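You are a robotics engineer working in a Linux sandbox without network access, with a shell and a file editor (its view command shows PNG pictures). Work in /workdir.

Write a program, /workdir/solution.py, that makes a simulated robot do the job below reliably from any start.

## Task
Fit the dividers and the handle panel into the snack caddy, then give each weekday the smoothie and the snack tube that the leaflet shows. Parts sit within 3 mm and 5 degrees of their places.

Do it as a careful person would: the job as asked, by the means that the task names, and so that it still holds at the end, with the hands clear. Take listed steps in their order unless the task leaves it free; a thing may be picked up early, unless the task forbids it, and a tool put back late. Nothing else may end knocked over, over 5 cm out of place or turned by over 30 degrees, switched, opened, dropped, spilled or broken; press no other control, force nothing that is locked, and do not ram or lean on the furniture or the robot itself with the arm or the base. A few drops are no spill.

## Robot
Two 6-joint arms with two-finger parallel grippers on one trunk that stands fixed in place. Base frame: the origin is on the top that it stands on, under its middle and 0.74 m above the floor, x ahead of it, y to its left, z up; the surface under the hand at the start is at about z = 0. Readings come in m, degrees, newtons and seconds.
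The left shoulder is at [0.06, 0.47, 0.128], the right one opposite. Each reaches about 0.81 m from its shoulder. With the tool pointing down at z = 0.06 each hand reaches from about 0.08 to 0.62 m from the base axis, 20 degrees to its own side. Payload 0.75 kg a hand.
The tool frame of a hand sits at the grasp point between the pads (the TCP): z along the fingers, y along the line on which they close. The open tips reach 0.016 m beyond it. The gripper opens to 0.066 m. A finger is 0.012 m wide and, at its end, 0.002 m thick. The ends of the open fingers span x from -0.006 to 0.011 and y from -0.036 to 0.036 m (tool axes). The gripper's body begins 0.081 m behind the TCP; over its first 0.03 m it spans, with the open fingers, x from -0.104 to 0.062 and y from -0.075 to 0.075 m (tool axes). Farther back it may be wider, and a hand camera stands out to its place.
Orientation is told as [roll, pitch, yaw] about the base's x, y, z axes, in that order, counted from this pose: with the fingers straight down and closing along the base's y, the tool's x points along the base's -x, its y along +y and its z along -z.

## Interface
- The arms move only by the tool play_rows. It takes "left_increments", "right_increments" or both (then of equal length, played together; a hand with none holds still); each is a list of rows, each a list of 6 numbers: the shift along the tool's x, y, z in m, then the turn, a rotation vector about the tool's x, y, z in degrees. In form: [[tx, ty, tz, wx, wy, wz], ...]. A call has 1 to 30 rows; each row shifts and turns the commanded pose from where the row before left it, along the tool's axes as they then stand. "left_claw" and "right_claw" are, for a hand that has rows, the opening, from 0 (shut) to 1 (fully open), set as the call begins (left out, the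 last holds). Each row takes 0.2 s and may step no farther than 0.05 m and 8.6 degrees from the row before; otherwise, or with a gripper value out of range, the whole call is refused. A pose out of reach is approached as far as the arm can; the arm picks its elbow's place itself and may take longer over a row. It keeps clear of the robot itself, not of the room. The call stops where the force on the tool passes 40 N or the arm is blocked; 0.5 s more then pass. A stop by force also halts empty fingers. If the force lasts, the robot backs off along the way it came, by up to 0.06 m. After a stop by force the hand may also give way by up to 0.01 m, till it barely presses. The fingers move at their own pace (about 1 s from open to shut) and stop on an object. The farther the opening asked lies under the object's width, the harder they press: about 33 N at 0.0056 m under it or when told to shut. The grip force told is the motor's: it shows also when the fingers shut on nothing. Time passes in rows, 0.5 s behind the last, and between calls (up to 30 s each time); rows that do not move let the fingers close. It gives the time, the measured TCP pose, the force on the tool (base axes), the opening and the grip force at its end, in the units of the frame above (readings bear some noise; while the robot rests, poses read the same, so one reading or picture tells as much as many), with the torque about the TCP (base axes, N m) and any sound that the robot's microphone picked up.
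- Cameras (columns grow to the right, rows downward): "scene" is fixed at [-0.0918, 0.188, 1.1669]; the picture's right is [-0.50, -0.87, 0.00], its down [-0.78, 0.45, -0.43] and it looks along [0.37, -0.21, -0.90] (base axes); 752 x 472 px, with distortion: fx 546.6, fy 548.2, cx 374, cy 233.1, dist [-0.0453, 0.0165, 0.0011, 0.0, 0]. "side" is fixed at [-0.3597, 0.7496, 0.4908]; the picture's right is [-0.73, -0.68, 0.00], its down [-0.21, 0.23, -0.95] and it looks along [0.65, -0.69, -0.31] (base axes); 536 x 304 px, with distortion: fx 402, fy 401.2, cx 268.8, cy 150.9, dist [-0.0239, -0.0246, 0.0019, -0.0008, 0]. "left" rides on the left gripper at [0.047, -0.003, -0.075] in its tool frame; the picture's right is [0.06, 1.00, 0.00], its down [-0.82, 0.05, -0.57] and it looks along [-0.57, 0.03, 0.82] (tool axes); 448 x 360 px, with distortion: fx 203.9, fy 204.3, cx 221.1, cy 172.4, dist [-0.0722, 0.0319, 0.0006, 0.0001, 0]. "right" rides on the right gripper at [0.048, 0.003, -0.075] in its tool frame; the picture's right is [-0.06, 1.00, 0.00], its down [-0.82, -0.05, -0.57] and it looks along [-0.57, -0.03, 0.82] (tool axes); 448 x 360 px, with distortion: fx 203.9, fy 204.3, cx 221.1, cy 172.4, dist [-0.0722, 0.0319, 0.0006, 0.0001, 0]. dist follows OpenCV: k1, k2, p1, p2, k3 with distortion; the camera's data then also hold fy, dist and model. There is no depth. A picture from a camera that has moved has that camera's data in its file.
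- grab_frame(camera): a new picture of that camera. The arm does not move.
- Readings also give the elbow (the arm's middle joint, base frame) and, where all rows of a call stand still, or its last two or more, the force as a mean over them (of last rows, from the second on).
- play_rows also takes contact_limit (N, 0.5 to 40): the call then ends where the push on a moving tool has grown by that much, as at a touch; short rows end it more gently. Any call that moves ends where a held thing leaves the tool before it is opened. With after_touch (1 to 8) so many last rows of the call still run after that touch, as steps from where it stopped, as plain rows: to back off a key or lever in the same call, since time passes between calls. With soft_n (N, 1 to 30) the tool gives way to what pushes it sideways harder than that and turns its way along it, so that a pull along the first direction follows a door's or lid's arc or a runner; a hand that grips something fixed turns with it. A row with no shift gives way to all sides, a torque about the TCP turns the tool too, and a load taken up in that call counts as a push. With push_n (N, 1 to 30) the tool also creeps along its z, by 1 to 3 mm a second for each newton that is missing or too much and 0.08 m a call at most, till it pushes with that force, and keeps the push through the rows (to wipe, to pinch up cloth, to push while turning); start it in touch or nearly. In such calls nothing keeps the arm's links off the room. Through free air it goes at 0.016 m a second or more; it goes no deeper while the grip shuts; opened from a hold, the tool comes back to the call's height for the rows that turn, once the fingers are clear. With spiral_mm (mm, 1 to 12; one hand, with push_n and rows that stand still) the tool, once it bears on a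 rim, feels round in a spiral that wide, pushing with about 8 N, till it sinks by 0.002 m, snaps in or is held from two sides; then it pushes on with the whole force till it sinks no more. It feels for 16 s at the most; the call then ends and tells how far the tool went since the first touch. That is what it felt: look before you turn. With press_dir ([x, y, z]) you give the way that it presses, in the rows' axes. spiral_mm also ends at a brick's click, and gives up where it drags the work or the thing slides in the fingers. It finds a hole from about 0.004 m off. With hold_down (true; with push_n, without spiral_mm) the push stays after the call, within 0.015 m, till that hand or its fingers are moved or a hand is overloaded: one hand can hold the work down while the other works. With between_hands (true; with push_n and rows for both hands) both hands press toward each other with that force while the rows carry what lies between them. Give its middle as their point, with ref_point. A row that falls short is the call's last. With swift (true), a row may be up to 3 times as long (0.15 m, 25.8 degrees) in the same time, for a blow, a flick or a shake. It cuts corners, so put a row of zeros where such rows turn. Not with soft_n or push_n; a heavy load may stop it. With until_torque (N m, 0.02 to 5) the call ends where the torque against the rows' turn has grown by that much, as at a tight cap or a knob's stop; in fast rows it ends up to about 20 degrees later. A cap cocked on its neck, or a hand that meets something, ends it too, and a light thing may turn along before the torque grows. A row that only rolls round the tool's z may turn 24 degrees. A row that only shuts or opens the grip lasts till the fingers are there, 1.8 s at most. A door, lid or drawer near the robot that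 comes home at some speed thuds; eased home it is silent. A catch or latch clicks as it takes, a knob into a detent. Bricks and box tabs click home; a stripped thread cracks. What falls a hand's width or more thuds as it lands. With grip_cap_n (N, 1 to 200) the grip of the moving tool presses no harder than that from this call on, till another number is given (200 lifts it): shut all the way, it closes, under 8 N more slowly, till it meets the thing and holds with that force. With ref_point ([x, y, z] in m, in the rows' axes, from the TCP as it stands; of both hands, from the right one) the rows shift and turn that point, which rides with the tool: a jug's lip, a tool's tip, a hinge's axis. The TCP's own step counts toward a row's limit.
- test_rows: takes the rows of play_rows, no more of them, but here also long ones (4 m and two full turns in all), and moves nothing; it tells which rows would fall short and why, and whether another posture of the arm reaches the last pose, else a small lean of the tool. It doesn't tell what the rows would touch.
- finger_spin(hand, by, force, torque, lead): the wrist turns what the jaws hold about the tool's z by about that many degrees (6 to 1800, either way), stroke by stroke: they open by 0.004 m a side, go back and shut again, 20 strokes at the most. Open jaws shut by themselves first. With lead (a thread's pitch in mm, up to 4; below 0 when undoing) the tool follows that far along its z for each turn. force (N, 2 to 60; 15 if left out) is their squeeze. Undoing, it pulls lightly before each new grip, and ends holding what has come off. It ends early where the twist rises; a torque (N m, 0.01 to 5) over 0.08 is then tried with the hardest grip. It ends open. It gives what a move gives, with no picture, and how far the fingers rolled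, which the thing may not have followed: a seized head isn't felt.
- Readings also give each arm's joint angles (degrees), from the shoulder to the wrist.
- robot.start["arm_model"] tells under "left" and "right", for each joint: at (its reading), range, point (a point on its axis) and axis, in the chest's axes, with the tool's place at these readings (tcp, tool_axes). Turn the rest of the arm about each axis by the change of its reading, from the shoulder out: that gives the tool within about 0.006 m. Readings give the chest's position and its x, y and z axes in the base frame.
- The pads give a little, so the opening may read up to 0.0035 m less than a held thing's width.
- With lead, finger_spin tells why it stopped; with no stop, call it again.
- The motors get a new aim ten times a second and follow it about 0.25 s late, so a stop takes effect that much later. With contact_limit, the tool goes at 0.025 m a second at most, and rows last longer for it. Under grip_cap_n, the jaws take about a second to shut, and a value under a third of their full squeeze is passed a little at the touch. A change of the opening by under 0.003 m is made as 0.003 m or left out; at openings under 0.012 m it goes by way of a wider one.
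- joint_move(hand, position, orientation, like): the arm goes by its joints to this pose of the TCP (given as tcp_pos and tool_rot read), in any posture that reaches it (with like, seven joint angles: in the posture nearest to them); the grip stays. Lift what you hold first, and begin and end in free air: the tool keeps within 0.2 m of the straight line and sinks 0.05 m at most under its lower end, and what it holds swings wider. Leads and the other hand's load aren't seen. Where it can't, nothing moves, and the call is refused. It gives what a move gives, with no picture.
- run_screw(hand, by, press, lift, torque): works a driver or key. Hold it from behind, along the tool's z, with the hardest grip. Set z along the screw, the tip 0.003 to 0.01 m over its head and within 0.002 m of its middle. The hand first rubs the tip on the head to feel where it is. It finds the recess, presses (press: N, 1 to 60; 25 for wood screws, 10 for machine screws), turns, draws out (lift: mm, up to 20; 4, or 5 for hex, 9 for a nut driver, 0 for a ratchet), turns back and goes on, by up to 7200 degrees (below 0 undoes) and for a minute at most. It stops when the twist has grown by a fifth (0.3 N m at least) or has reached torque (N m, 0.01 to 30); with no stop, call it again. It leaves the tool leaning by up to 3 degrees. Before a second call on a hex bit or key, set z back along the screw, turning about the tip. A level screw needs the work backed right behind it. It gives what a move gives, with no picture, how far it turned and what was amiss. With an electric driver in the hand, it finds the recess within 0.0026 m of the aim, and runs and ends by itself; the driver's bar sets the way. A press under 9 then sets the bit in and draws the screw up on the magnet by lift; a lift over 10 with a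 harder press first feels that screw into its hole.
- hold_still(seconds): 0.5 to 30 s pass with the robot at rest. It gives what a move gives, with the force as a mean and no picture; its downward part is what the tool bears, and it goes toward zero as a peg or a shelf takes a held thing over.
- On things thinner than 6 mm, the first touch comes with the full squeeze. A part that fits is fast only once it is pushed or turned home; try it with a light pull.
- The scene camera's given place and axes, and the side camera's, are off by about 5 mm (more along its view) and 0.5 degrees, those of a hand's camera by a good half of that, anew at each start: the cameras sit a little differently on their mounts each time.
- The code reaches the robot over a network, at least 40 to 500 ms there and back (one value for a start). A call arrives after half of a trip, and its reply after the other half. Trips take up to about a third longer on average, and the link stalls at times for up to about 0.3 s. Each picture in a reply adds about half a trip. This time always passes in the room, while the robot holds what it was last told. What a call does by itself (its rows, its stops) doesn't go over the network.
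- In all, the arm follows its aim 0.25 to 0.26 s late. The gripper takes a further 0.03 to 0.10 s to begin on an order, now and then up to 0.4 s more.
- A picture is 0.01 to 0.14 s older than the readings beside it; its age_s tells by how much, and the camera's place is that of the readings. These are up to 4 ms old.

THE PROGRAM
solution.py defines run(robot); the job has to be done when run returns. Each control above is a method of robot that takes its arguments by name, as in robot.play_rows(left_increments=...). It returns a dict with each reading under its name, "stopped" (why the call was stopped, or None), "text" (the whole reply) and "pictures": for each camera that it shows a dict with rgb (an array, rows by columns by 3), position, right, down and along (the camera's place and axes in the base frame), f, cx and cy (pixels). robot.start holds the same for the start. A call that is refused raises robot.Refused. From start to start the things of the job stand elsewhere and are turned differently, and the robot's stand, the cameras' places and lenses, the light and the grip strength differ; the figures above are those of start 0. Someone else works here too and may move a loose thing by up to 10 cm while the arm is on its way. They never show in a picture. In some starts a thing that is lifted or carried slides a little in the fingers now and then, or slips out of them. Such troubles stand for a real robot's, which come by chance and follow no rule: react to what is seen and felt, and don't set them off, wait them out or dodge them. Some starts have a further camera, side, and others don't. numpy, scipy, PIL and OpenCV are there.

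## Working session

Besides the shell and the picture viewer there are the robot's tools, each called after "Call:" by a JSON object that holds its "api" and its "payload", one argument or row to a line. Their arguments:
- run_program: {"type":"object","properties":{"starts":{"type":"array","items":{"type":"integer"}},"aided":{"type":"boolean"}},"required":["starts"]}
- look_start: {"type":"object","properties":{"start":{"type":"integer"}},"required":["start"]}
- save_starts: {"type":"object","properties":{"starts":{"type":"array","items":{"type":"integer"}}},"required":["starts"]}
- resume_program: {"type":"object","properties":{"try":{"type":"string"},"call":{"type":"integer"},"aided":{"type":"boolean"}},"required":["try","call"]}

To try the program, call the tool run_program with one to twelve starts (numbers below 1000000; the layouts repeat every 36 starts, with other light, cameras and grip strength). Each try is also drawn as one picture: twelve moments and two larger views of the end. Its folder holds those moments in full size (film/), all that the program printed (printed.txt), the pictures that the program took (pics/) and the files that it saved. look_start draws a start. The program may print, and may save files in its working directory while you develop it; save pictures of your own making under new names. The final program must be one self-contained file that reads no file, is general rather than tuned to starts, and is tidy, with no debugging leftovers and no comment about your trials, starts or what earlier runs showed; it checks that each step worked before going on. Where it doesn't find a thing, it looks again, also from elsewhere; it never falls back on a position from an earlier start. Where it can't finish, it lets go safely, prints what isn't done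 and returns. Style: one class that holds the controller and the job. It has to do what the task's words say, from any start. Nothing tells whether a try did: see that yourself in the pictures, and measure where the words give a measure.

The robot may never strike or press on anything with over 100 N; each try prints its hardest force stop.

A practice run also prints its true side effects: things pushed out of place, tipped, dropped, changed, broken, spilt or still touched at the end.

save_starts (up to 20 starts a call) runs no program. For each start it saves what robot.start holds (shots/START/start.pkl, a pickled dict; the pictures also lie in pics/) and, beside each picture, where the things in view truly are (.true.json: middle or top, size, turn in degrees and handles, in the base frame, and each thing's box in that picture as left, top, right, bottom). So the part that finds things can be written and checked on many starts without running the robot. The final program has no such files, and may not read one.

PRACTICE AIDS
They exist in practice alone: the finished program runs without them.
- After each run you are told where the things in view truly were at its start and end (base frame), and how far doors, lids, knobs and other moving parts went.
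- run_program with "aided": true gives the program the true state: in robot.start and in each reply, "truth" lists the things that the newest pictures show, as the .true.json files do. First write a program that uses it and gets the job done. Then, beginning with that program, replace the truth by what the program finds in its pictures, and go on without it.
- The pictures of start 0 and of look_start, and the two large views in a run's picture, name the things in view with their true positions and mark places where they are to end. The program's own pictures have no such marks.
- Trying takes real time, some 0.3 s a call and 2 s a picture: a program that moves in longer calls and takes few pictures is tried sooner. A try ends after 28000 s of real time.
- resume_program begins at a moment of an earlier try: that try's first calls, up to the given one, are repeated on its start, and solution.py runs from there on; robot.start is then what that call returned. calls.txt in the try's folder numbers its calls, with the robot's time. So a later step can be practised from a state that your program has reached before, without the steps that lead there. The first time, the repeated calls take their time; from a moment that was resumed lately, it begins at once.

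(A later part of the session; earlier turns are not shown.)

```bash
cd /workdir && wc -l src/*.py && cat src/50_robot.py
```

```text
  217 src/00_geometry.py
  316 src/10_vision.py
  191 src/20_models.py
   47 src/25_items.py
  165 src/30_scene.py
  424 src/50_robot.py
  192 src/60_parts.py
  175 src/70_filling.py
  132 src/80_job.py
 1859 total


# ---------------------------------------------------------------- the estimate
# One Kalman filter holds how the joints' readings and the cameras' mounts err, where the fixtures stand, and how
# the one thing in focus lies off its noted pose. "slack" is the part of a joint's error that changes as it moves.

HANDS, OTHER = ("left", "right"), {"left": "right", "right": "left"}
FIXTURES = {"table": slab_shape(*TABLE, 0.0), "leaflet": leaflet_shape(), "rack": rack_shape(), "caddy": caddy_shape(),
            "board": slab_shape(*BOARD, BOARD_TOP)}
FOOTPRINTS = {"leaflet": (SHEET[:2], (0, 0.3)), "rack": RACK, "caddy": ((-LENGTH, LENGTH), (-WIDTH, WIDTH))}
SLACK = np.array([0.12, 0.15, 0.15, 0.45, 0.45, 0.5])
ARM_SPREADS = {"": (0.8, 0.8, 0.8, 1.7, 1.7, 2.7), " slack": SLACK, " mount": (0.002, 0.002, 0.004, 0.25, 0.25, 0.25)}
SPREADS = {hand + part: spread for hand in HANDS for part, spread in ARM_SPREADS.items()}
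SPREADS.update({name: (0.05, 0.05, 5) for name in FIXTURES}, table=(0.05, 0.05, 0.3),
               scene=(0.006, 0.006, 0.01, 0.6, 0.6, 0.6), focus=(0.001, 0.001, 0.001, 1, 1, 1))
SCALE = np.concatenate(list(SPREADS.values()))
SLOT = dict(zip(SPREADS, np.split(np.arange(len(SCALE)), np.cumsum([len(s) for s in SPREADS.values()]))))
MODEL_ERROR = np.array([0.0002, 0.0002, 0.0003, 0.12, 0.12, 0.08])
GOOD_SCORE, SURE_SCORE, EMPTY, GENTLE = 0.45, 0.58, 0.0012, 14
STRICTNESS = ((1, 0.003), (4, 0.003), (4, -0.002), (4, -0.007), (4, -0.012))


class CaddyJob:
    """Controls both arms and does the job with them."""

    def __init__(self, robot):
        self.robot, self.reading = robot, robot.start
        self.x, self.cov = np.zeros(len(SCALE)), np.diag(SCALE ** 2)
        self.arms = {}
        for hand in HANDS:
            chain = make_chain(robot.start["arm_model"][hand], np.array(robot.start["chest position"]))
            self.arms[hand] = Record(chain=chain, q=solve(chain, self.read_pose(hand)), command=self.read_pose(hand), adrift=True,
                                     mount=inv(self.read_pose(hand)) @ make_camera(robot.start["pictures"][hand]).T,
                                     lead=np.zeros((6, 2)), lead_cov=np.tile(np.diag([0.04, 0.015]), (6, 1, 1)))
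        self.scene = make_camera(robot.start["pictures"]["scene"]).T
        self.parts = [Record(name="divider" if index < 4 else "handle panel", size=DIVIDER if index < 4 else PANEL,
                             shape=divider_shape() if index < 4 else panel_shape(), on="rack", T=place)
                      for index, place in enumerate(RACK_PLACES)]
        self.items, self.found, self.white, self.focus, self.home = [], set(), {}, None, np.zeros(3)

    # ------------------------------------------------------------ where things are

    def read_pose(self, hand):
        turn = Rotation.from_euler("xyz", self.reading[hand + "_tool_rot"], degrees=True)
        return pose(self.reading[hand + "_tcp_pos"], turn.as_matrix() @ DOWN)

    def opening(self, hand):
        return max(self.reading[hand + "_opening"], 0.0)

    def joints(self, hand, x=None):
        x = self.x if x is None else x
        return self.arms[hand].q + x[SLOT[hand]] + x[SLOT[hand + " slack"]]

    def frame(self, name, x=None):
        """The pose of a tool ("left"), a camera ("left camera"), a fixture or the base."""
        x = self.x if x is None else x
        owner, _, camera = name.partition(" ")
        if owner in HANDS:
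            T = forward(self.arms[owner].chain, self.joints(owner, x))
            return T @ self.arms[owner].mount @ twist(x[SLOT[owner + " mount"]]) if camera else T
        if owner == "scene":
            return self.scene @ twist(x[SLOT["scene"]])
        return np.eye(4) if owner == "base" else flat_pose(*x[SLOT[owner]])

    def place(self, thing, x=None):
        """A thing's pose T is noted in the frame that it is on."""
        x = self.x if x is None else x
        T = self.frame(thing.on, x) @ thing.T
        return T @ twist(x[SLOT["focus"]]) if thing is self.focus else T

    def attend(self, thing, spread, on=None, T=None):
        """Makes a thing the one in focus, with that spread; it may go with another frame from now on."""
        if self.focus:
            self.focus.T = self.focus.T @ twist(self.x[SLOT["focus"]])
        self.doubt("focus", spread, np.zeros(6))
        self.focus, on = thing, on or thing.on
        thing.T, thing.on = inv(self.frame(on)) @ self.place(thing) if T is None else T, on

    def held(self, hand):
        return next((thing for thing in self.parts + self.items if thing.on == hand), None)

    def doubt(self, name, spread, value=None):
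        """Widens a part of the estimate; with a value, it starts afresh from that."""
        slot = SLOT[name]
        if value is not None:
            self.x[slot], self.cov[slot], self.cov[:, slot] = value, 0, 0
        self.cov[slot, slot] += np.square(spread)

    def loosen(self, spread):
        """The held thing in focus may have slid and turned by that spread about the middle of the pads."""
        T, slot = inv(PADS) @ self.focus.T, SLOT["focus"]
        J = jacobian(lambda v: untwist(inv(T) @ twist(v) @ T), np.zeros(6), spread)
        self.cov[np.ix_(slot, slot)] += J @ J.T

    def things(self, *but):
        """The parts and the items whose places are known."""
        return [thing for thing in self.parts + self.items
                if thing.on in (*self.found, *HANDS, "base") and not any(thing is other for other in but)]

    def outside(self, name, xs, ys, points):
        """How far the points lie outside a rectangle that is given in a fixture's axes; below zero, inside."""
        local = apply(inv(self.frame(name)), np.c_[points[:, :2], np.zeros(len(points))])[:, :2]
        return (abs(local - (np.mean(xs), np.mean(ys))) - (np.ptp(xs) / 2, np.ptp(ys) / 2)).max(1)

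    def free_room(self, points, but=None):
        """How far places on the table are from its edge, the robot, the leaflet, the rack and the caddy."""
        rooms = [np.linalg.norm(points[:, :2] - arm.chain.shoulder[:2], axis=1) - FOOT for arm in self.arms.values()]
        rooms += [self.outside(name, *FOOTPRINTS[name], points) for name in FOOTPRINTS if name in self.found - {but}]
        return np.min([*rooms, np.linalg.norm(points[:, :2], axis=1) - MAST, -self.outside("table", *TABLE, points)], axis=0)

    def room_for(self, name, points):
        """Above zero where a fixture may be; the board is under the snacks."""
        if name != "board":
            return self.free_room(points, name)
        middle = np.median([item.T[:2, 3] for item in self.items if item.on == "base"], axis=0)
        return np.minimum(self.free_room(points) - 0.01, 0.27 - np.linalg.norm(points[:, :2] - middle, axis=1))

    def ground(self, points):
        """The height on which an item would rest at each place; nan where there can be none."""
        return np.where(self.free_room(points) > 0.008, BOARD_TOP * (self.outside("board", *BOARD, points) < 0), np.nan)

    def obstacles(self, *but):
        """All that a gripper must keep off: points on the things and on the robot, and the walls."""
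        clouds = [apply(self.place(thing), edge_points(thing.shape)) for thing in self.things(*but) if thing.on not in HANDS]
        sheet = [(x, -0.006, z) for x in np.linspace(*SHEET[:2], 29) for z in np.linspace(*SHEET[2:], 21)]
        for name, points in (("caddy", edge_points(caddy_shape())), ("leaflet", apply(SHEET_POSE, sheet))):
            if name in self.found and name not in but:
                clouds.append(apply(self.frame(name), points))
        for z in np.arange(0, 0.45, 0.02):
            clouds.append(ring(MAST if z < 0.03 else 0.03, z))
            clouds += [ring(FOOT if z < 0.03 else 0.06, z, 24) + arm.chain.shoulder * (1, 1, 0) for arm in self.arms.values()]
        x, y, _ = self.x[SLOT["table"]]
        return Record(points=np.vstack(clouds), far_wall=x + TABLE[0][1] - 0.006, right_wall=y + TABLE[1][0] + 0.006)

    # ------------------------------------------------------------ looking

    def snap(self, name):
        """A new picture, with the robot and what it holds as its cover."""
        camera = make_camera(self.robot.grab_frame(camera=name)["pictures"][name])
        camera.name, camera.T = name + " camera", self.frame(name + " camera")
        return camera

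    def cover(self, camera, *but):
        """What may hide something in a picture, in the camera's axes."""
        shape, back = new_shape(), inv(self.frame(camera.name))
        for hand, arm in self.arms.items():
            if camera.name.startswith(hand):
                add_shape(shape, gripper_shape(round(self.opening(hand) * 1000), False, 0.0015), back @ self.frame(hand))
            else:
                add_shape(shape, arm_shape(arm.chain, self.joints(hand), self.opening(hand)), back)
        for thing in self.things(*but):
            add_shape(shape, thing.shape, back @ self.place(thing), edges=False)
        for name in self.found & {"caddy", "leaflet"} - set(filter(lambda other: isinstance(other, str), but)):
            add_shape(shape, FIXTURES[name], back @ self.frame(name), edges=False)
        return shape

    def observe(self, camera, shape, where, cover=None, needed=GOOD_SCORE):
        """Fits a shape, which the estimate x puts at where(x), to a picture; a good and credible fit corrects the estimate."""
        def seen(x):
            return inv(self.frame(camera.name, x)) @ where(x)

        expected = seen(self.x)
        H = jacobian(lambda x: untwist(inv(expected) @ seen(x)), self.x, SCALE) / SCALE
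        prior = H @ self.cov @ H.T
        wide = 2 * prior + np.diag((2 * MODEL_ERROR) ** 2)
        shrink = np.minimum(1, np.repeat([0.018, 5.0], 3) / np.sqrt(np.diag(wide)))
        root = np.linalg.cholesky(wide * np.outer(shrink, shrink))
        fit = search([make_sight(camera, shape, lambda z: expected @ twist(root @ z), cover)], np.ones(6))
        if fit.score < needed or fit.support < 12:
            return None
        vague = np.linalg.inv(np.linalg.inv(fit.cov) - 0.999 * np.eye(6))
        noise = 3 * root @ vague @ root.T + np.diag(MODEL_ERROR ** 2)
        news = root @ vague @ np.linalg.solve(fit.cov, fit.x)
        if news @ np.linalg.solve(prior + noise, news) > 25:
            return None
        gain = self.cov @ H.T @ np.linalg.inv(prior + noise)
        self.x = self.x + gain @ news
        keep = np.eye(len(SCALE)) - gain @ H
        self.cov = keep @ self.cov @ keep.T + gain @ noise @ gain.T
        camera.T = self.frame(camera.name)
        return fit

    def assembly(self, name, camera):
        """A fixture's shape with the parts that stand in it, and what may hide them."""
        shape, own = add_shape(new_shape(), FIXTURES[name], np.eye(4)), [part for part in self.parts if part.on == name]
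        for part in own:
            add_shape(shape, part.shape, part.T)
        return shape, self.cover(camera, name, *own)

    def look_at(self, name, camera):
        shape, cover = self.assembly(name, camera)
        return self.observe(camera, shape, lambda x: self.frame(name, x), cover)

    def find(self, name, camera):
        """Searches the whole picture for a fixture."""
        shape, cover = self.assembly(name, camera)
        spread, turns = (0.005, 0.005, 2.0), 180 if name in ("caddy", "board") else 360
        if name == "table":
            places, spread = [(0.33, 0.0, 0.0)], (0.05, 0.05, 0.6)
        elif name == "leaflet":
            places, spread = leaflet_places(camera, cover, self.frame("table")[0, 3] + TABLE[0][1]), (0.008, 0.025, 2.0)
        else:
            level = {"rack": BOARD_TOP + DIVIDER.height, "caddy": RIM, "board": BOARD_TOP}[name]
            places = likely_places(camera, shape, level, cover, lambda points: self.room_for(name, points), turns)
        former = self.x[SLOT[name]]
        fits = [fit_place(camera, shape, (x, y, former[2] + wrap(yaw - former[2], turns)), spread, cover) for x, y, yaw in places]
        if name in self.found:
            fits.append(fit_place(camera, shape, former, spread, cover))
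            fits[-1].merit *= 1.15
        fit = max(fits, key=lambda fit: fit.merit, default=None)
        if not fit or fit.score < GOOD_SCORE or fit.support < 25:
            return False
        place = fit.place * (1, 1, name != "table")
        self.doubt(name, SPREADS[name], place)
        if name == "caddy" and (name not in self.found or shifted(former, place) > 0.02):
            self.home = self.home + place - former
        self.found.add(name)
        self.arms["right"].chain.wall = self.x[SLOT["table"]][1] + TABLE[1][0]
        return bool(self.look_at(name, camera))

    def look_at_focus(self, camera, needed=GOOD_SCORE):
        thing, shape = self.focus, self.focus.shape
        if thing.size in (SMOOTHIE, TUBE):
            shape = round_shape(thing.size, apply(inv(self.place(thing)), camera.T[:3, 3]))
        return self.observe(camera, shape, lambda x: self.place(thing, x), self.cover(camera, thing), needed)

    def survey(self, camera):
        """Looks for the loose items in a picture and notes their poses; gives those that it has seen."""
        shares, eye, offers, taken = colour_shares(camera.channels - self.white[camera.name]), camera.T[:3, 3], [], []
        for kind in KINDS:
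            loose = [item for item in self.items if item.name == kind and item.on in ("base", None)]
            if not loose:
                continue
            size, cover = loose[0].size, self.cover(camera, *loose)
            for share, T in item_guesses(camera, shares, kind, size, self.ground, cover, 2 + 2 * len(loose)):
                fit = fit_item(camera, size, T, cover)
                worth, ray = min(share, 0.7) + fit.score * min(1, fit.support / 15), apply(fit.T, (0, 0, size.height / 2)) - eye
                offers += [Record(item=item, worth=worth - self.surprise(item, fit.T), T=fit.T, ray=ray) for item in loose]
        for offer in sorted(offers, key=lambda offer: -offer.worth):
            if offer.worth > 0.75 and not any(clash(offer, other) for other in taken):
                self.attend(offer.item, np.zeros(6), "base", offer.T)
                taken.append(offer)
        return [offer.item for offer in taken]

    def surprise(self, item, T):
        """What speaks against finding an item in the pose T: that it was elsewhere, or that it was missed there."""
        missed, way = sum(apart(T, other) < 0.03 for other in item.missed), apart(T, item.T)
        return 0.15 * missed + (min(3 * way, 0.22) + 0.4 * (way > 0.16) if item.on else 0.15)

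    def lookouts(self, hand, target, azimuths, elevation, distance):
        """Takes a hand's camera to places from which it sees the target clear of the fingers, and gives its pictures."""
        arm, obstacles = self.arms[hand], self.obstacles()
        for azimuth in azimuths:
            view = rot("z", azimuth) @ rot("y", elevation)[:, 0]
            T = tool_pose(np.subtract(target, distance * view), azimuth, 75 - elevation) @ pose(-arm.mount[:3, 3])
            if reach(arm.chain, T) is not None and gripper_gap(T, FULL_OPENING, obstacles) > 0.02:
                self.travel(hand, T, FULL_OPENING)
                yield self.snap(hand)

    def hand_views(self, hand):
        """A hand's pictures of its side of the table."""
        shoulder = self.arms[hand].chain.shoulder
        for azimuth in np.sign(-shoulder[1]) * np.array([35, 70, 0]):
            yield from self.lookouts(hand, shoulder * (1, 1, 0) + 0.38 * rot("z", azimuth)[:, 0], [azimuth], 68, 0.35)

    def views(self):
        """Pictures of the table from ever more places."""
        for hand in HANDS:
            self.park(hand)
        yield self.snap("scene")
        for hand in ("right", "left"):
            for camera in () if self.held(hand) else self.hand_views(hand):
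                yield self.snap("scene")
                yield camera
            self.park(hand)

    def seek(self, name):
        if not any(self.find(name, camera) for camera in self.views()):
            raise RuntimeError(f"the {name} is nowhere to be seen")

    def check(self, name, *cameras):
        """Takes a closer look at a fixture, which may have been nudged or moved."""
        self.doubt(name, (0.001, 0.001, 0.5))
        fits, before = [self.look_at(name, camera) for camera in cameras], self.x[SLOT[name]]
        if not any(fit and fit.score > SURE_SCORE for fit in fits):
            if not any(self.find(name, camera) for camera in cameras) or shifted(before, self.x[SLOT[name]]) > 0.012:
                raise RuntimeError(f"the {name} is not where it was")

    # ------------------------------------------------------------ moving

    def take(self, reading):
        """Takes over a new reading; a joint that has moved has a new slack."""
        self.reading = reading
        for hand, arm in self.arms.items():
            told = np.delete(reading[hand + "_joint angles"], 2) * arm.chain.signs
            q = solve(arm.chain, self.read_pose(hand), told)
            q = told if q is None or abs(q - told).max() > 3 else q
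            keep, slot = np.exp(-abs(q - arm.q) / [10, 10, 10, 3, 3, 3]), SLOT[hand + " slack"]
            self.x[slot] *= keep
            self.cov[slot] *= keep[:, None]
            self.cov[:, slot] *= keep
            self.doubt(hand + " slack", SLACK * np.sqrt(1 - keep ** 2))
            arm.lead_cov += np.diag([0.015, 0.002]) * min(1.0, 0.03 + abs(q - arm.q)[:3].max() / 30)
            arm.q = q

    def anchor(self, hand):
        """A move by the joints to where the tool is, after which the commanded pose is known exactly."""
        arm, T = self.arms[hand], self.read_pose(hand)
        turn, q = Rotation.from_matrix(T[:3, :3] @ DOWN).as_euler("xyz", degrees=True), solve(arm.chain, T)
        like = np.insert((arm.q if q is None else q) * arm.chain.signs, 2, 0.0)
        with suppress(self.robot.Refused):
            self.take(self.robot.joint_move(hand=hand, position=T[:3, 3].tolist(), orientation=turn.tolist(), like=like.tolist()))
            arm.command, arm.adrift = T, False

    def follow(self, hand, way, opening=None, free=True, **options):
        """Plays a way of true joint angles, leading each joint by its sag and friction.
        In free air, the lead is corrected by how the joints have followed."""
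        arm = self.arms[hand]
        error, q, sense, rows = self.joints(hand) - arm.q, arm.q, np.zeros(6), []
        for goal in way:
            moves = abs(goal - error - q) > 0.04
            sense, q = np.where(moves, np.sign(goal - error - q), sense), np.where(moves, goal - error, q)
            sag, band = give(arm.chain, q)
            for aim in between(arm.command, forward(arm.chain, q - sag + arm.lead[:, 0] + sense * (band + arm.lead[:, 1])),
                               0.048, 8.3):
                rows.append(untwist(inv(arm.command) @ aim).tolist())
                arm.command = aim
        rows.append([0.0] * 6)
        if opening is not None:
            options[hand + "_claw"] = float(np.clip(opening / FULL_OPENING, 0, 1))
        for first in range(0, len(rows), 30):
            self.take(self.robot.play_rows(**{hand + "_increments": rows[first:first + 30]}, **options))
            if self.reading["stopped"]:
                arm.command, arm.adrift = self.read_pose(hand), True
                raise RuntimeError(f"the {hand} arm has stopped: {self.reading['stopped']}")
        if self.held(hand) and self.opening(hand) < EMPTY:
            raise RuntimeError(f"the {self.held(hand).name} has slipped out")
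        miss = q - arm.q
        if free and abs(miss).max() > 2:
            arm.adrift = True
        elif free:
            H = np.c_[np.ones(6), sense]
            spread = np.einsum("jab,jb->ja", arm.lead_cov, H)
            gain = spread * (abs(sense) / ((spread * H).sum(1) + 0.012))[:, None]
            arm.lead += gain * miss[:, None]
            arm.lead_cov -= gain[:, :, None] * spread[:, None, :]

    def move(self, hand, T, step=0.015, **options):
        """Straight to the tool pose T."""
        way = straight_way(self.arms[hand].chain, self.joints(hand), T, step)
        self.follow(hand, way[1:] or way, **options)
        if self.arms[hand].adrift:
            raise RuntimeError(f"the {hand} arm does not get to its goal")

    def settle(self, hand, T, tolerance=0.0009, tries=3):
        """Goes on correcting till the tool is at T; its height matters less."""
        for _ in range(tries):
            now = self.frame(hand)
            shift, turn = (now - T)[:3, 3] * [1, 1, 0.35], untwist(inv(T) @ now)[3:]
            if max(np.linalg.norm(shift), np.linalg.norm(turn) * 0.0014) < tolerance:
                break
            self.move(hand, T)

    def grip(self, hand, opening, force=200):
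        """Moves the fingers alone; gives the opening at which they come to rest."""
        self.take(self.robot.play_rows(**{hand + "_increments": [[0.0] * 6], hand + "_claw": min(opening / FULL_OPENING, 1.0)},
                                       grip_cap_n=force))
        return self.opening(hand)

    def grasp(self, hand, grip, width, force=200):
        """Shuts the fingers on the thing in focus, in whose axes the tool has the pose grip, and lifts it a little."""
        thing = self.focus
        if not -0.005 < self.grip(hand, 0, force) - width < 0.002 or self.opening(hand) < EMPTY:
            raise RuntimeError(f"the fingers have missed the {thing.name}")
        thing.taken = Record(width=self.opening(hand), force=force, tool=self.frame(hand), on=thing.on, T=thing.T)
        askew = untwist(inv(self.frame(hand) @ inv(grip)) @ self.place(thing))
        self.attend(thing, np.zeros(6), hand, inv(grip) @ twist(askew * (1, 0, 1, 0, 1, 0)))
        self.loosen((0.0015, 0.0002, 0.0015, 0.3, 1.5, 0.3))
        self.move(hand, raised(self.frame(hand), 0.03), 0.008, free=False)

    def over(self, hand, T, height):
        """The tool pose that puts the held thing that high over the pose T."""
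        return raised(T, height) @ inv(self.place(self.held(hand))) @ self.frame(hand)

    def trace(self, hand, poses, **options):
        """Through tool poses that lie close together, in touch with something."""
        way = [self.joints(hand)]
        for T in poses:
            q = solve(self.arms[hand].chain, T, way[-1])
            way.append(way[-1] if q is None else q)
        self.follow(hand, way[1:], free=False, **options)

    def travel(self, hand, T, opening=None):
        """Up, over everything on the table and down to the tool pose T."""
        arm, obstacles = self.arms[hand], self.obstacles()
        height = 0.27 if self.held(hand) else 0.19
        if reach(arm.chain, T, -3) is None:
            raise RuntimeError(f"a place is out of the {hand} arm's reach")
        down = way_aloft(arm.chain, solve(arm.chain, T), height)[::-1]
        for _ in range(3):
            up = way_aloft(arm.chain, self.joints(hand), height)
            if arm.adrift:
                if len(up) > 1:
                    self.follow(hand, up, free=False)
                self.anchor(hand)
                up = [self.joints(hand)]
            swing = swung_way(arm.chain, [up[-1], down[0]], height)
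            gaps = [gripper_gap(forward(arm.chain, q), FULL_OPENING, obstacles) for q in (up[-1], *swing)]
            if min(gaps) < min(0.012, gaps[0], gaps[-1]):
                middle = solve(arm.chain, self.park_pose(hand))[:5]
                swing = swung_way(arm.chain, [up[-1], np.r_[middle, up[-1][5]], np.r_[middle, down[0][5]], down[0]], height)
            self.follow(hand, up[1:] + swing + ([] if arm.adrift else down[1:]), opening, free=not arm.adrift)
            if not arm.adrift:
                return
        raise RuntimeError(f"the {hand} arm does not get to its goal")

    def park_pose(self, hand):
        shoulder = self.arms[hand].chain.shoulder
        return tool_pose((shoulder[0] + 0.24, shoulder[1], 0.3), 0, 10)

    def park(self, hand):
        way = untwist(inv(self.park_pose(hand)) @ self.frame(hand))
        if self.arms[hand].adrift or abs(way[:3]).max() > 0.02 or abs(way[3:]).max() > 10:
            self.travel(hand, self.park_pose(hand))
```

```bash
cd /workdir && cat src/60_parts.py src/80_job.py
```

```text
    # ------------------------------------------------------------ moving the caddy

    def bring_caddy(self, suits):
        """Slides the caddy, if need be, to the place nearest to its own that suits(place, with a margin or not)."""
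        shifts = np.array([(x, y, yaw) for x in np.arange(-10, 6) * 0.015 for y in np.arange(-4, 11) * 0.015
                           for yaw in np.arange(-9, 10) * 10.0])
        for _ in range(3):
            places = self.home + shifts[np.argsort(shifted(0, shifts))]
            if suits(self.x[SLOT["caddy"]], False):
                return
            points = np.vstack([self.obstacles("caddy", *self.contents()).points] + [
                apply(self.frame(name), edge_points(FIXTURES[name])) for name in self.found & {"rack", "board"}])
            points = points[points[:, 2] < RIM]
            if not any(self.way_is_free(place, points) and suits(place, True) and self.slide_caddy(place) for place in places):
                break
        raise RuntimeError("the caddy cannot be brought to a suitable place")

    def contents(self):
        return [thing for thing in self.things() if thing.on == "caddy"]

    def way_is_free(self, goal, points):
        gaps = [(abs(apply(inv(flat_pose(*place)), points)[:, :2]) - (LENGTH, WIDTH)).max(1).min()
                for place in np.linspace(self.x[SLOT["caddy"]], goal, 7)]
        return min(gaps[1:]) > min(gaps[0] - 0.002, 0.008)

    def slide_caddy(self, goal):
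        """Pinches a wall and slides the caddy to the goal (x, y, yaw); False if no hand can."""
        stations = [flat_pose(*place) for place in np.linspace(self.x[SLOT["caddy"]], goal, 7)]
        inside, outside = self.obstacles("caddy"), self.obstacles("caddy", *self.contents())
        for grip in wall_grips():
            for hand, arm in self.arms.items():
                way = [reach(arm.chain, T @ grip, 5) for T in (raised(stations[0], 0.05), *stations)]
                if (not self.held(hand) and all(q is not None for q in way) and abs(np.diff(way, axis=0)).max() < 60
                        and gripper_gap(stations[0] @ grip, 0.028, inside) > 0.003
                        and all(gripper_gap(T @ grip, 0.028, outside) > 0.005 for T in stations)):
                    self.drag(hand, grip, goal)
                    return True
        return False

    def drag(self, hand, grip, goal):
        self.park(OTHER[hand])
        self.travel(hand, raised(self.frame("caddy") @ grip, 0.05), 0.028)
        self.check("caddy", self.snap(hand))
        self.settle(hand, raised(self.frame("caddy") @ grip, 0.035), 0.0015)
        self.move(hand, self.frame("caddy") @ grip)
        if self.grip(hand, 0) < WALL - 0.002:
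            raise RuntimeError("the fingers have missed the caddy's wall")
        start = self.x[SLOT["caddy"]]
        count = int(np.linalg.norm((goal - start) / (0.008, 0.008, 3))) + 2
        try:
            self.trace(hand, [flat_pose(*place) @ grip for place in np.linspace(start, goal, count)[1:]])
        finally:
            T = self.frame(hand) @ inv(grip)
            self.doubt("caddy", (0.005, 0.005, 4), (*T[:2, 3], goal[2] + wrap(bearing(T[:, 0]) - goal[2])))
        self.grip(hand, 0.028)
        self.move(hand, raised(self.frame(hand), 0.05))
        self.check("caddy", self.snap(hand))
        self.park(hand)

    # ------------------------------------------------------------ dividers and panel

    def assemble(self):
        for part in self.parts:
            if part.on == "caddy":
                continue
            if not part.on:
                raise RuntimeError(f"a {part.name} is lost")
            self.bring_caddy(self.suits_assembly)
            seat = self.free_seats(part)[0]
            grip, seat = self.seat_plan(part, seat, self.frame("caddy"), 3)
            if part.on != "left":
                self.pick_plate(part, grip)
            self.post_observer(self.frame("caddy") @ seat)
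            self.seat_plate(part, seat)

    def free_seats(self, part):
        """The seats that are left for a part, those far from the right hand's camera first."""
        taken = [other.T[0, 3] for other in self.contents()]
        seats = SEATS[4:] if part.size is PANEL else [seat for seat in SEATS[:4] if all(abs(seat[0, 3] - x) > 0.01 for x in taken)]
        return sorted(seats, key=lambda seat: -np.linalg.norm((self.frame("caddy") @ seat)[:3, 3] - self.arms["right"].chain.shoulder))

    def seat_plan(self, part, seat, caddy, room):
        """The best grip, and the seat turned to suit it, with which the left arm reaches a seat; or None."""
        plans = []
        for grip in [part.grip] if part.on == "left" else plate_grips(part.size):
            for turned in (seat, seat @ flat_pose(0, 0, 180)):
                ends = [solve(self.arms["left"].chain, raised(caddy @ turned @ grip, height)) for height in (0, RIM + 0.01)]
                least = min(joint_room(self.arms["left"].chain, q) for q in ends)
                if least > room:
                    plans.append((min(least, 25) - 0.5 * (180 - tilt(grip)), grip, turned))
        return max(plans, key=lambda plan: plan[0])[1:] if plans else None

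    def suits_assembly(self, place, margin):
        """Whether the left arm reaches all seats that are left, and has room there."""
        caddy, tools = flat_pose(*place), []
        for part in [part for part in self.parts if part.on != "caddy"][:1] + self.parts[4:]:
            for seat in self.free_seats(part):
                plan = self.seat_plan(part, seat, caddy, 14 if margin else 4)
                if not plan:
                    return False
                tools.append(caddy @ plan[1] @ plan[0])
        obstacles = self.obstacles("caddy", *self.parts)
        return all(gripper_gap(T, 0.02, obstacles) > (0.008 if margin else 0.002) for T in tools)

    def post_observer(self, seat):
        """Puts the right hand's camera where it sees the face of a plate in that seat."""
        target, normal = seat[:3, 3] + (0, 0, 0.06), bearing(seat[:, 1])
        ahead = bearing(target - self.arms["right"].chain.shoulder)
        azimuths = sorted(ahead + np.arange(-60, 61, 10), key=lambda a: abs(abs(wrap(a - normal, 180)) - 35) + 0.3 * abs(a - ahead))
        for elevation, distance in ((38, 0.3), (50, 0.3)):
            for camera in self.lookouts("right", target, azimuths, elevation, distance):
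                return self.check("caddy", camera)
        raise RuntimeError("there is no room to watch the caddy")

    def pick_plate(self, part, grip):
        chain, obstacles = self.arms["left"].chain, self.obstacles(part)
        turns = [T for T in (self.place(part), self.place(part) @ flat_pose(0, 0, 180)) if reach(chain, T @ grip) is not None]
        if not turns:
            raise RuntimeError(f"a {part.name} is out of reach")
        best = max(turns, key=lambda T: gripper_gap(T @ grip, 0.025, obstacles))
        self.attend(part, np.zeros(6), T=inv(self.frame(part.on)) @ best)
        self.travel("left", raised(self.place(part) @ grip, 0.05), 0.025)
        self.check("rack", self.snap("left"))
        self.settle("left", raised(self.place(part) @ grip, 0.03), 0.002)
        self.check("rack", self.snap("left"))
        self.move("left", self.place(part) @ grip)
        self.settle("left", self.place(part) @ grip, 0.0012)
        part.grip = grip
        self.grasp("left", grip, part.size.thickness)

    def watch(self, hands):
        """Looks at the caddy and at the held thing; gives whether that was seen."""
        self.loosen((0.002, 0.0001, 0.002, 0.1, 3, 0.1))
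        cameras = [self.snap(hand) for hand in hands]
        self.check("caddy", *cameras)
        return any([self.look_at_focus(camera) for camera in cameras])

    def heights(self, part, seat):
        """How high the two lower corners of a plate are over its seat."""
        corners = [(side * part.size.length, 0, 0) for side in (-1, 1)]
        return apply(inv(self.frame("caddy") @ seat) @ self.place(part), corners)[:, 2]

    def lower_plate(self, part, seat, start, end, rounds, sway):
        """Lowers the held plate over its seat while it circles and twists a little, so that it does not bind."""
        poses = []
        for share in np.linspace(0, 1, 8 * rounds + 1)[1:]:
            angle, size = 2 * np.pi * rounds * share, sway * min(1, 4 * (1 - share))
            wobble = flat_pose(size * np.cos(angle), size * np.sin(angle), np.degrees(size * np.sin(1.5 * angle) / part.size.length))
            poses.append(self.over("left", self.frame("caddy") @ seat @ wobble, start + share * (end - start)))
        self.trace("left", poses)

    def seat_plate(self, part, seat):
        if self.focus is not part:
            self.attend(part, np.zeros(6))
        self.travel("left", self.over("left", self.frame("caddy") @ seat, DEPTH + 0.014))
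        for sway in (0.001, 0.0018, 0.0024, 0.003, 0.0024):
            for height in (0.005, 0.004):
                self.watch(("right", "left"))
                self.settle("left", self.over("left", self.frame("caddy") @ seat, DEPTH + height))
            self.lower_plate(part, seat, DEPTH + 0.001, DEPTH - 0.009, 2, sway)
            if self.watch(["right"]) and self.heights(part, seat).max() < DEPTH - 0.0045:
                break
            self.move("left", raised(self.frame("left"), 0.014), free=False)
        else:
            raise RuntimeError(f"a {part.name} does not enter its grooves")
        self.move("left", self.over("left", self.frame("caddy") @ seat, -0.002), 0.004, free=False)
        for _ in range(3):
            self.watch(("right", "left"))
            if self.heights(part, seat).max() < 0.0025:
                break
            self.lower_plate(part, seat, self.heights(part, seat).mean(), -0.004, 2, 0.0012)
        else:
            raise RuntimeError(f"a {part.name} does not go down in its grooves")
        self.attend(part, np.zeros(6), "caddy", seat)
        self.grip("left", 0.03)
        self.move("left", raised(self.frame("left"), 0.05))
        self.confirm(part, ("right", "left"), (0.0005, 0.0005, 0.002, 0.2, 1.5, 0.2), 0.003)

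    def confirm(self, thing, hands, spread, tolerance):
        """Makes sure that a thing that has been let go sits where it belongs in the caddy."""
        T = thing.T
        for cameras in chained([[self.snap(hand) for hand in hands]], ([camera] for camera in islice(self.views(), 1))):
            self.check("caddy", *cameras)
            self.attend(thing, spread)
            seen = any([self.look_at_focus(camera) for camera in cameras])
            height = self.place(thing)[2, 3] - T[2, 3]
            self.attend(thing, np.zeros(6), T=T)
            if seen and height < tolerance:
                return
        thing.on = None
        raise RuntimeError(f"a {thing.name} does not sit in its place")

    # ------------------------------------------------------------ the job

    def get_ready(self):
        """Learns where the fixtures stand, how the cameras sit and how they see colours."""
        self.find("table", self.snap("scene"))
        for name in ("table", "leaflet", "rack", "caddy"):
            self.seek(name)
        for name in ("scene", *HANDS):
            camera = self.snap(name)
            self.white[camera.name] = table_colour(camera, self.cover(camera)) - np.float32(WOOD[0])
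            if name in HANDS and not any(self.observe(view, finger_edges(self.opening(name)), lambda x: self.frame(name, x), needed=0.7)
                                         for view in chained([camera], self.hand_views(name))):
                raise RuntimeError(f"the {name} camera does not see its fingers")

    def read_leaflet(self):
        """Reads from the leaflet's picture from above what belongs into each cell, till two views agree."""
        target = apply(self.frame("leaflet"), plan_points(np.zeros(1), np.zeros(1)))[0]
        ahead, readings = bearing(self.frame("leaflet")[:, 1]), []
        for elevation in (58, 68):
            for camera in self.lookouts("right", target, ahead + np.array([15, 0, 30, -15, 45]), elevation, 0.23):
                kinds = self.look_at("leaflet", camera) and self.read_plan(camera)
                if kinds in readings:
                    sizes = [SMOOTHIE if "smoothie" in kind else TUBE for kind in kinds]
                    self.items = [Record(name=kind, size=size, shape=round_shape(size), cell=cell, on=None, T=np.eye(4),
                                         missed=[], failed=[], moved=False) for kind, size, cell in zip(kinds, sizes, CELLS)]
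                    return
                readings += [kinds] if kinds else []
        raise RuntimeError("the leaflet cannot be read")

    def read_plan(self, camera):
        """The kinds that a picture of the leaflet shows for the cells; None unless each day has a smoothie and a tube."""
        spots = np.array(CELLS)[:, None] + np.vstack([ring(0.004, 0, 6), ring(0.008, 0, 12)])[:, :2]
        colours = pick(camera.channels, project(camera, apply(self.frame("leaflet"), plan_points(spots[..., 0], spots[..., 1]))))
        shares = colour_shares(colours - self.white[camera.name])[..., :len(KINDS)].mean(1)
        kinds = [list(KINDS)[index] for index in shares.argmax(1)]
        mixed = all(("smoothie" in back) != ("smoothie" in front) for back, front in zip(kinds[:5], kinds[5:]))
        return kinds if mixed and shares.max(1).min() > 0.2 else None

    def find_snacks(self):
        if not any(self.survey(camera) for camera in self.views()):
            raise RuntimeError("no snack is to be seen")
        self.seek("board")
        self.look_around()

    def find_front(self):
        """Turns the caddy's axes so that the grey weekday strip is on their front."""
        for hand in ("right", "left"):
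            x, y, yaw = self.x[SLOT["caddy"]]
            ahead = bearing((x, y) - self.arms[hand].chain.shoulder[:2])
            azimuths = sorted(ahead + np.arange(-75, 76, 15), key=lambda a: abs(wrap(a - yaw - 90, 180)) + 0.5 * abs(a - ahead))
            for camera in self.lookouts(hand, (x, y, 0.03), azimuths[:6], 45, 0.28):
                self.doubt("caddy", (0.003, 0.003, 1))
                self.check("caddy", camera)
                side = np.sign(apply(inv(self.frame("caddy")), camera.T[:3, 3])[1])
                greyer = self.strip_contrast(camera, side)
                if greyer is not None and abs(greyer - 0.22) > 0.1:
                    if (greyer > 0.22) == (side > 0):
                        self.x[SLOT["caddy"][2]] += 180
                        self.home[2] += 180
                    return
            self.park(hand)
        raise RuntimeError("the caddy's weekday strip is not to be seen")

    def strip_contrast(self, camera, side):
        """How much greyer a long wall is at the strip's height than above and below; None if too little of it shows."""
        points = apply(self.frame("caddy"), [[(x, side * (WIDTH + 0.002), z) for x in np.linspace(-0.115, 0.115, 47)]
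                                             for z in (0.01, np.mean(STRIP), 0.048)])
        pixels = project(camera, points)
        covered = hidden(self.cover(camera, "caddy"), np.zeros(3), apply(inv(camera.T), points.reshape(-1, 3)))
        shown = (in_picture(camera, pixels) & ~covered.reshape(3, -1)).all(0)
        below, strip, above = pick(camera.channels, pixels)[:, shown, 1:].sum(2)
        tall = np.linalg.norm(pixels[0] - pixels[2], axis=1)[shown]
        return np.median((below + above) / 2 - strip) if shown.sum() > 15 and np.median(tall) > 8 else None

    def return_caddy(self):
        self.bring_caddy(lambda place, margin: np.linalg.norm(place[:2] - self.home[:2]) < (0.025 if margin else 0.035)
                         and abs(place[2] - self.home[2]) < (12 if margin else 20))

    def free_hands(self):
        """Feels whether each hand still has its load; an empty one opens."""
        for hand in HANDS:
            thing = self.held(hand)
            if thing and self.grip(hand, 0, thing.taken.force) < 0.4 * thing.taken.width:
                thing.on = None
            if not self.held(hand):
                self.grip(hand, max(self.opening(hand) + 0.008, 0.02))

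    def recover(self):
        """Takes the hands out of the way and looks again."""
        self.free_hands()
        self.seek("caddy")
        if any(part.on == "rack" for part in self.parts):
            self.seek("rack")

    def persist(self, step, tries):
        for attempt in range(tries):
            try:
                if attempt:
                    self.recover()
                return step()
            except (RuntimeError, self.robot.Refused):
                if attempt == tries - 1:
                    raise

    def put_back(self, hand):
        """Sets a held thing down where it was taken from."""
        taken = self.held(hand).taken
        self.travel(hand, raised(taken.tool, 0.03))
        self.settle(hand, raised(taken.tool, 0.02))
        self.move(hand, taken.tool, 0.004, free=False)
        self.attend(self.held(hand), np.zeros(6), taken.on, taken.T)
        self.grip(hand, taken.width + 0.012)

    def run(self):
        try:
            for step, tries in ((self.get_ready, 2), (self.read_leaflet, 2), (self.find_snacks, 2), (self.find_front, 3),
                                (self.assemble, 6), (self.return_caddy, 3), (self.fill, 12)):
                self.persist(step, tries)
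        except (RuntimeError, self.robot.Refused) as trouble:
            left_out = [thing.name for thing in self.parts + self.items if thing.on != "caddy"]
            print(f"Not done, as {trouble}. Not in the caddy:", ", ".join(left_out + ["all snacks"] * (not self.items)))
        for hand in HANDS:
            with suppress(RuntimeError, self.robot.Refused):
                if self.held(hand):
                    self.put_back(hand)
            with suppress(RuntimeError, self.robot.Refused):
                self.park(hand)


def run(robot):
    CaddyJob(robot).run()
```

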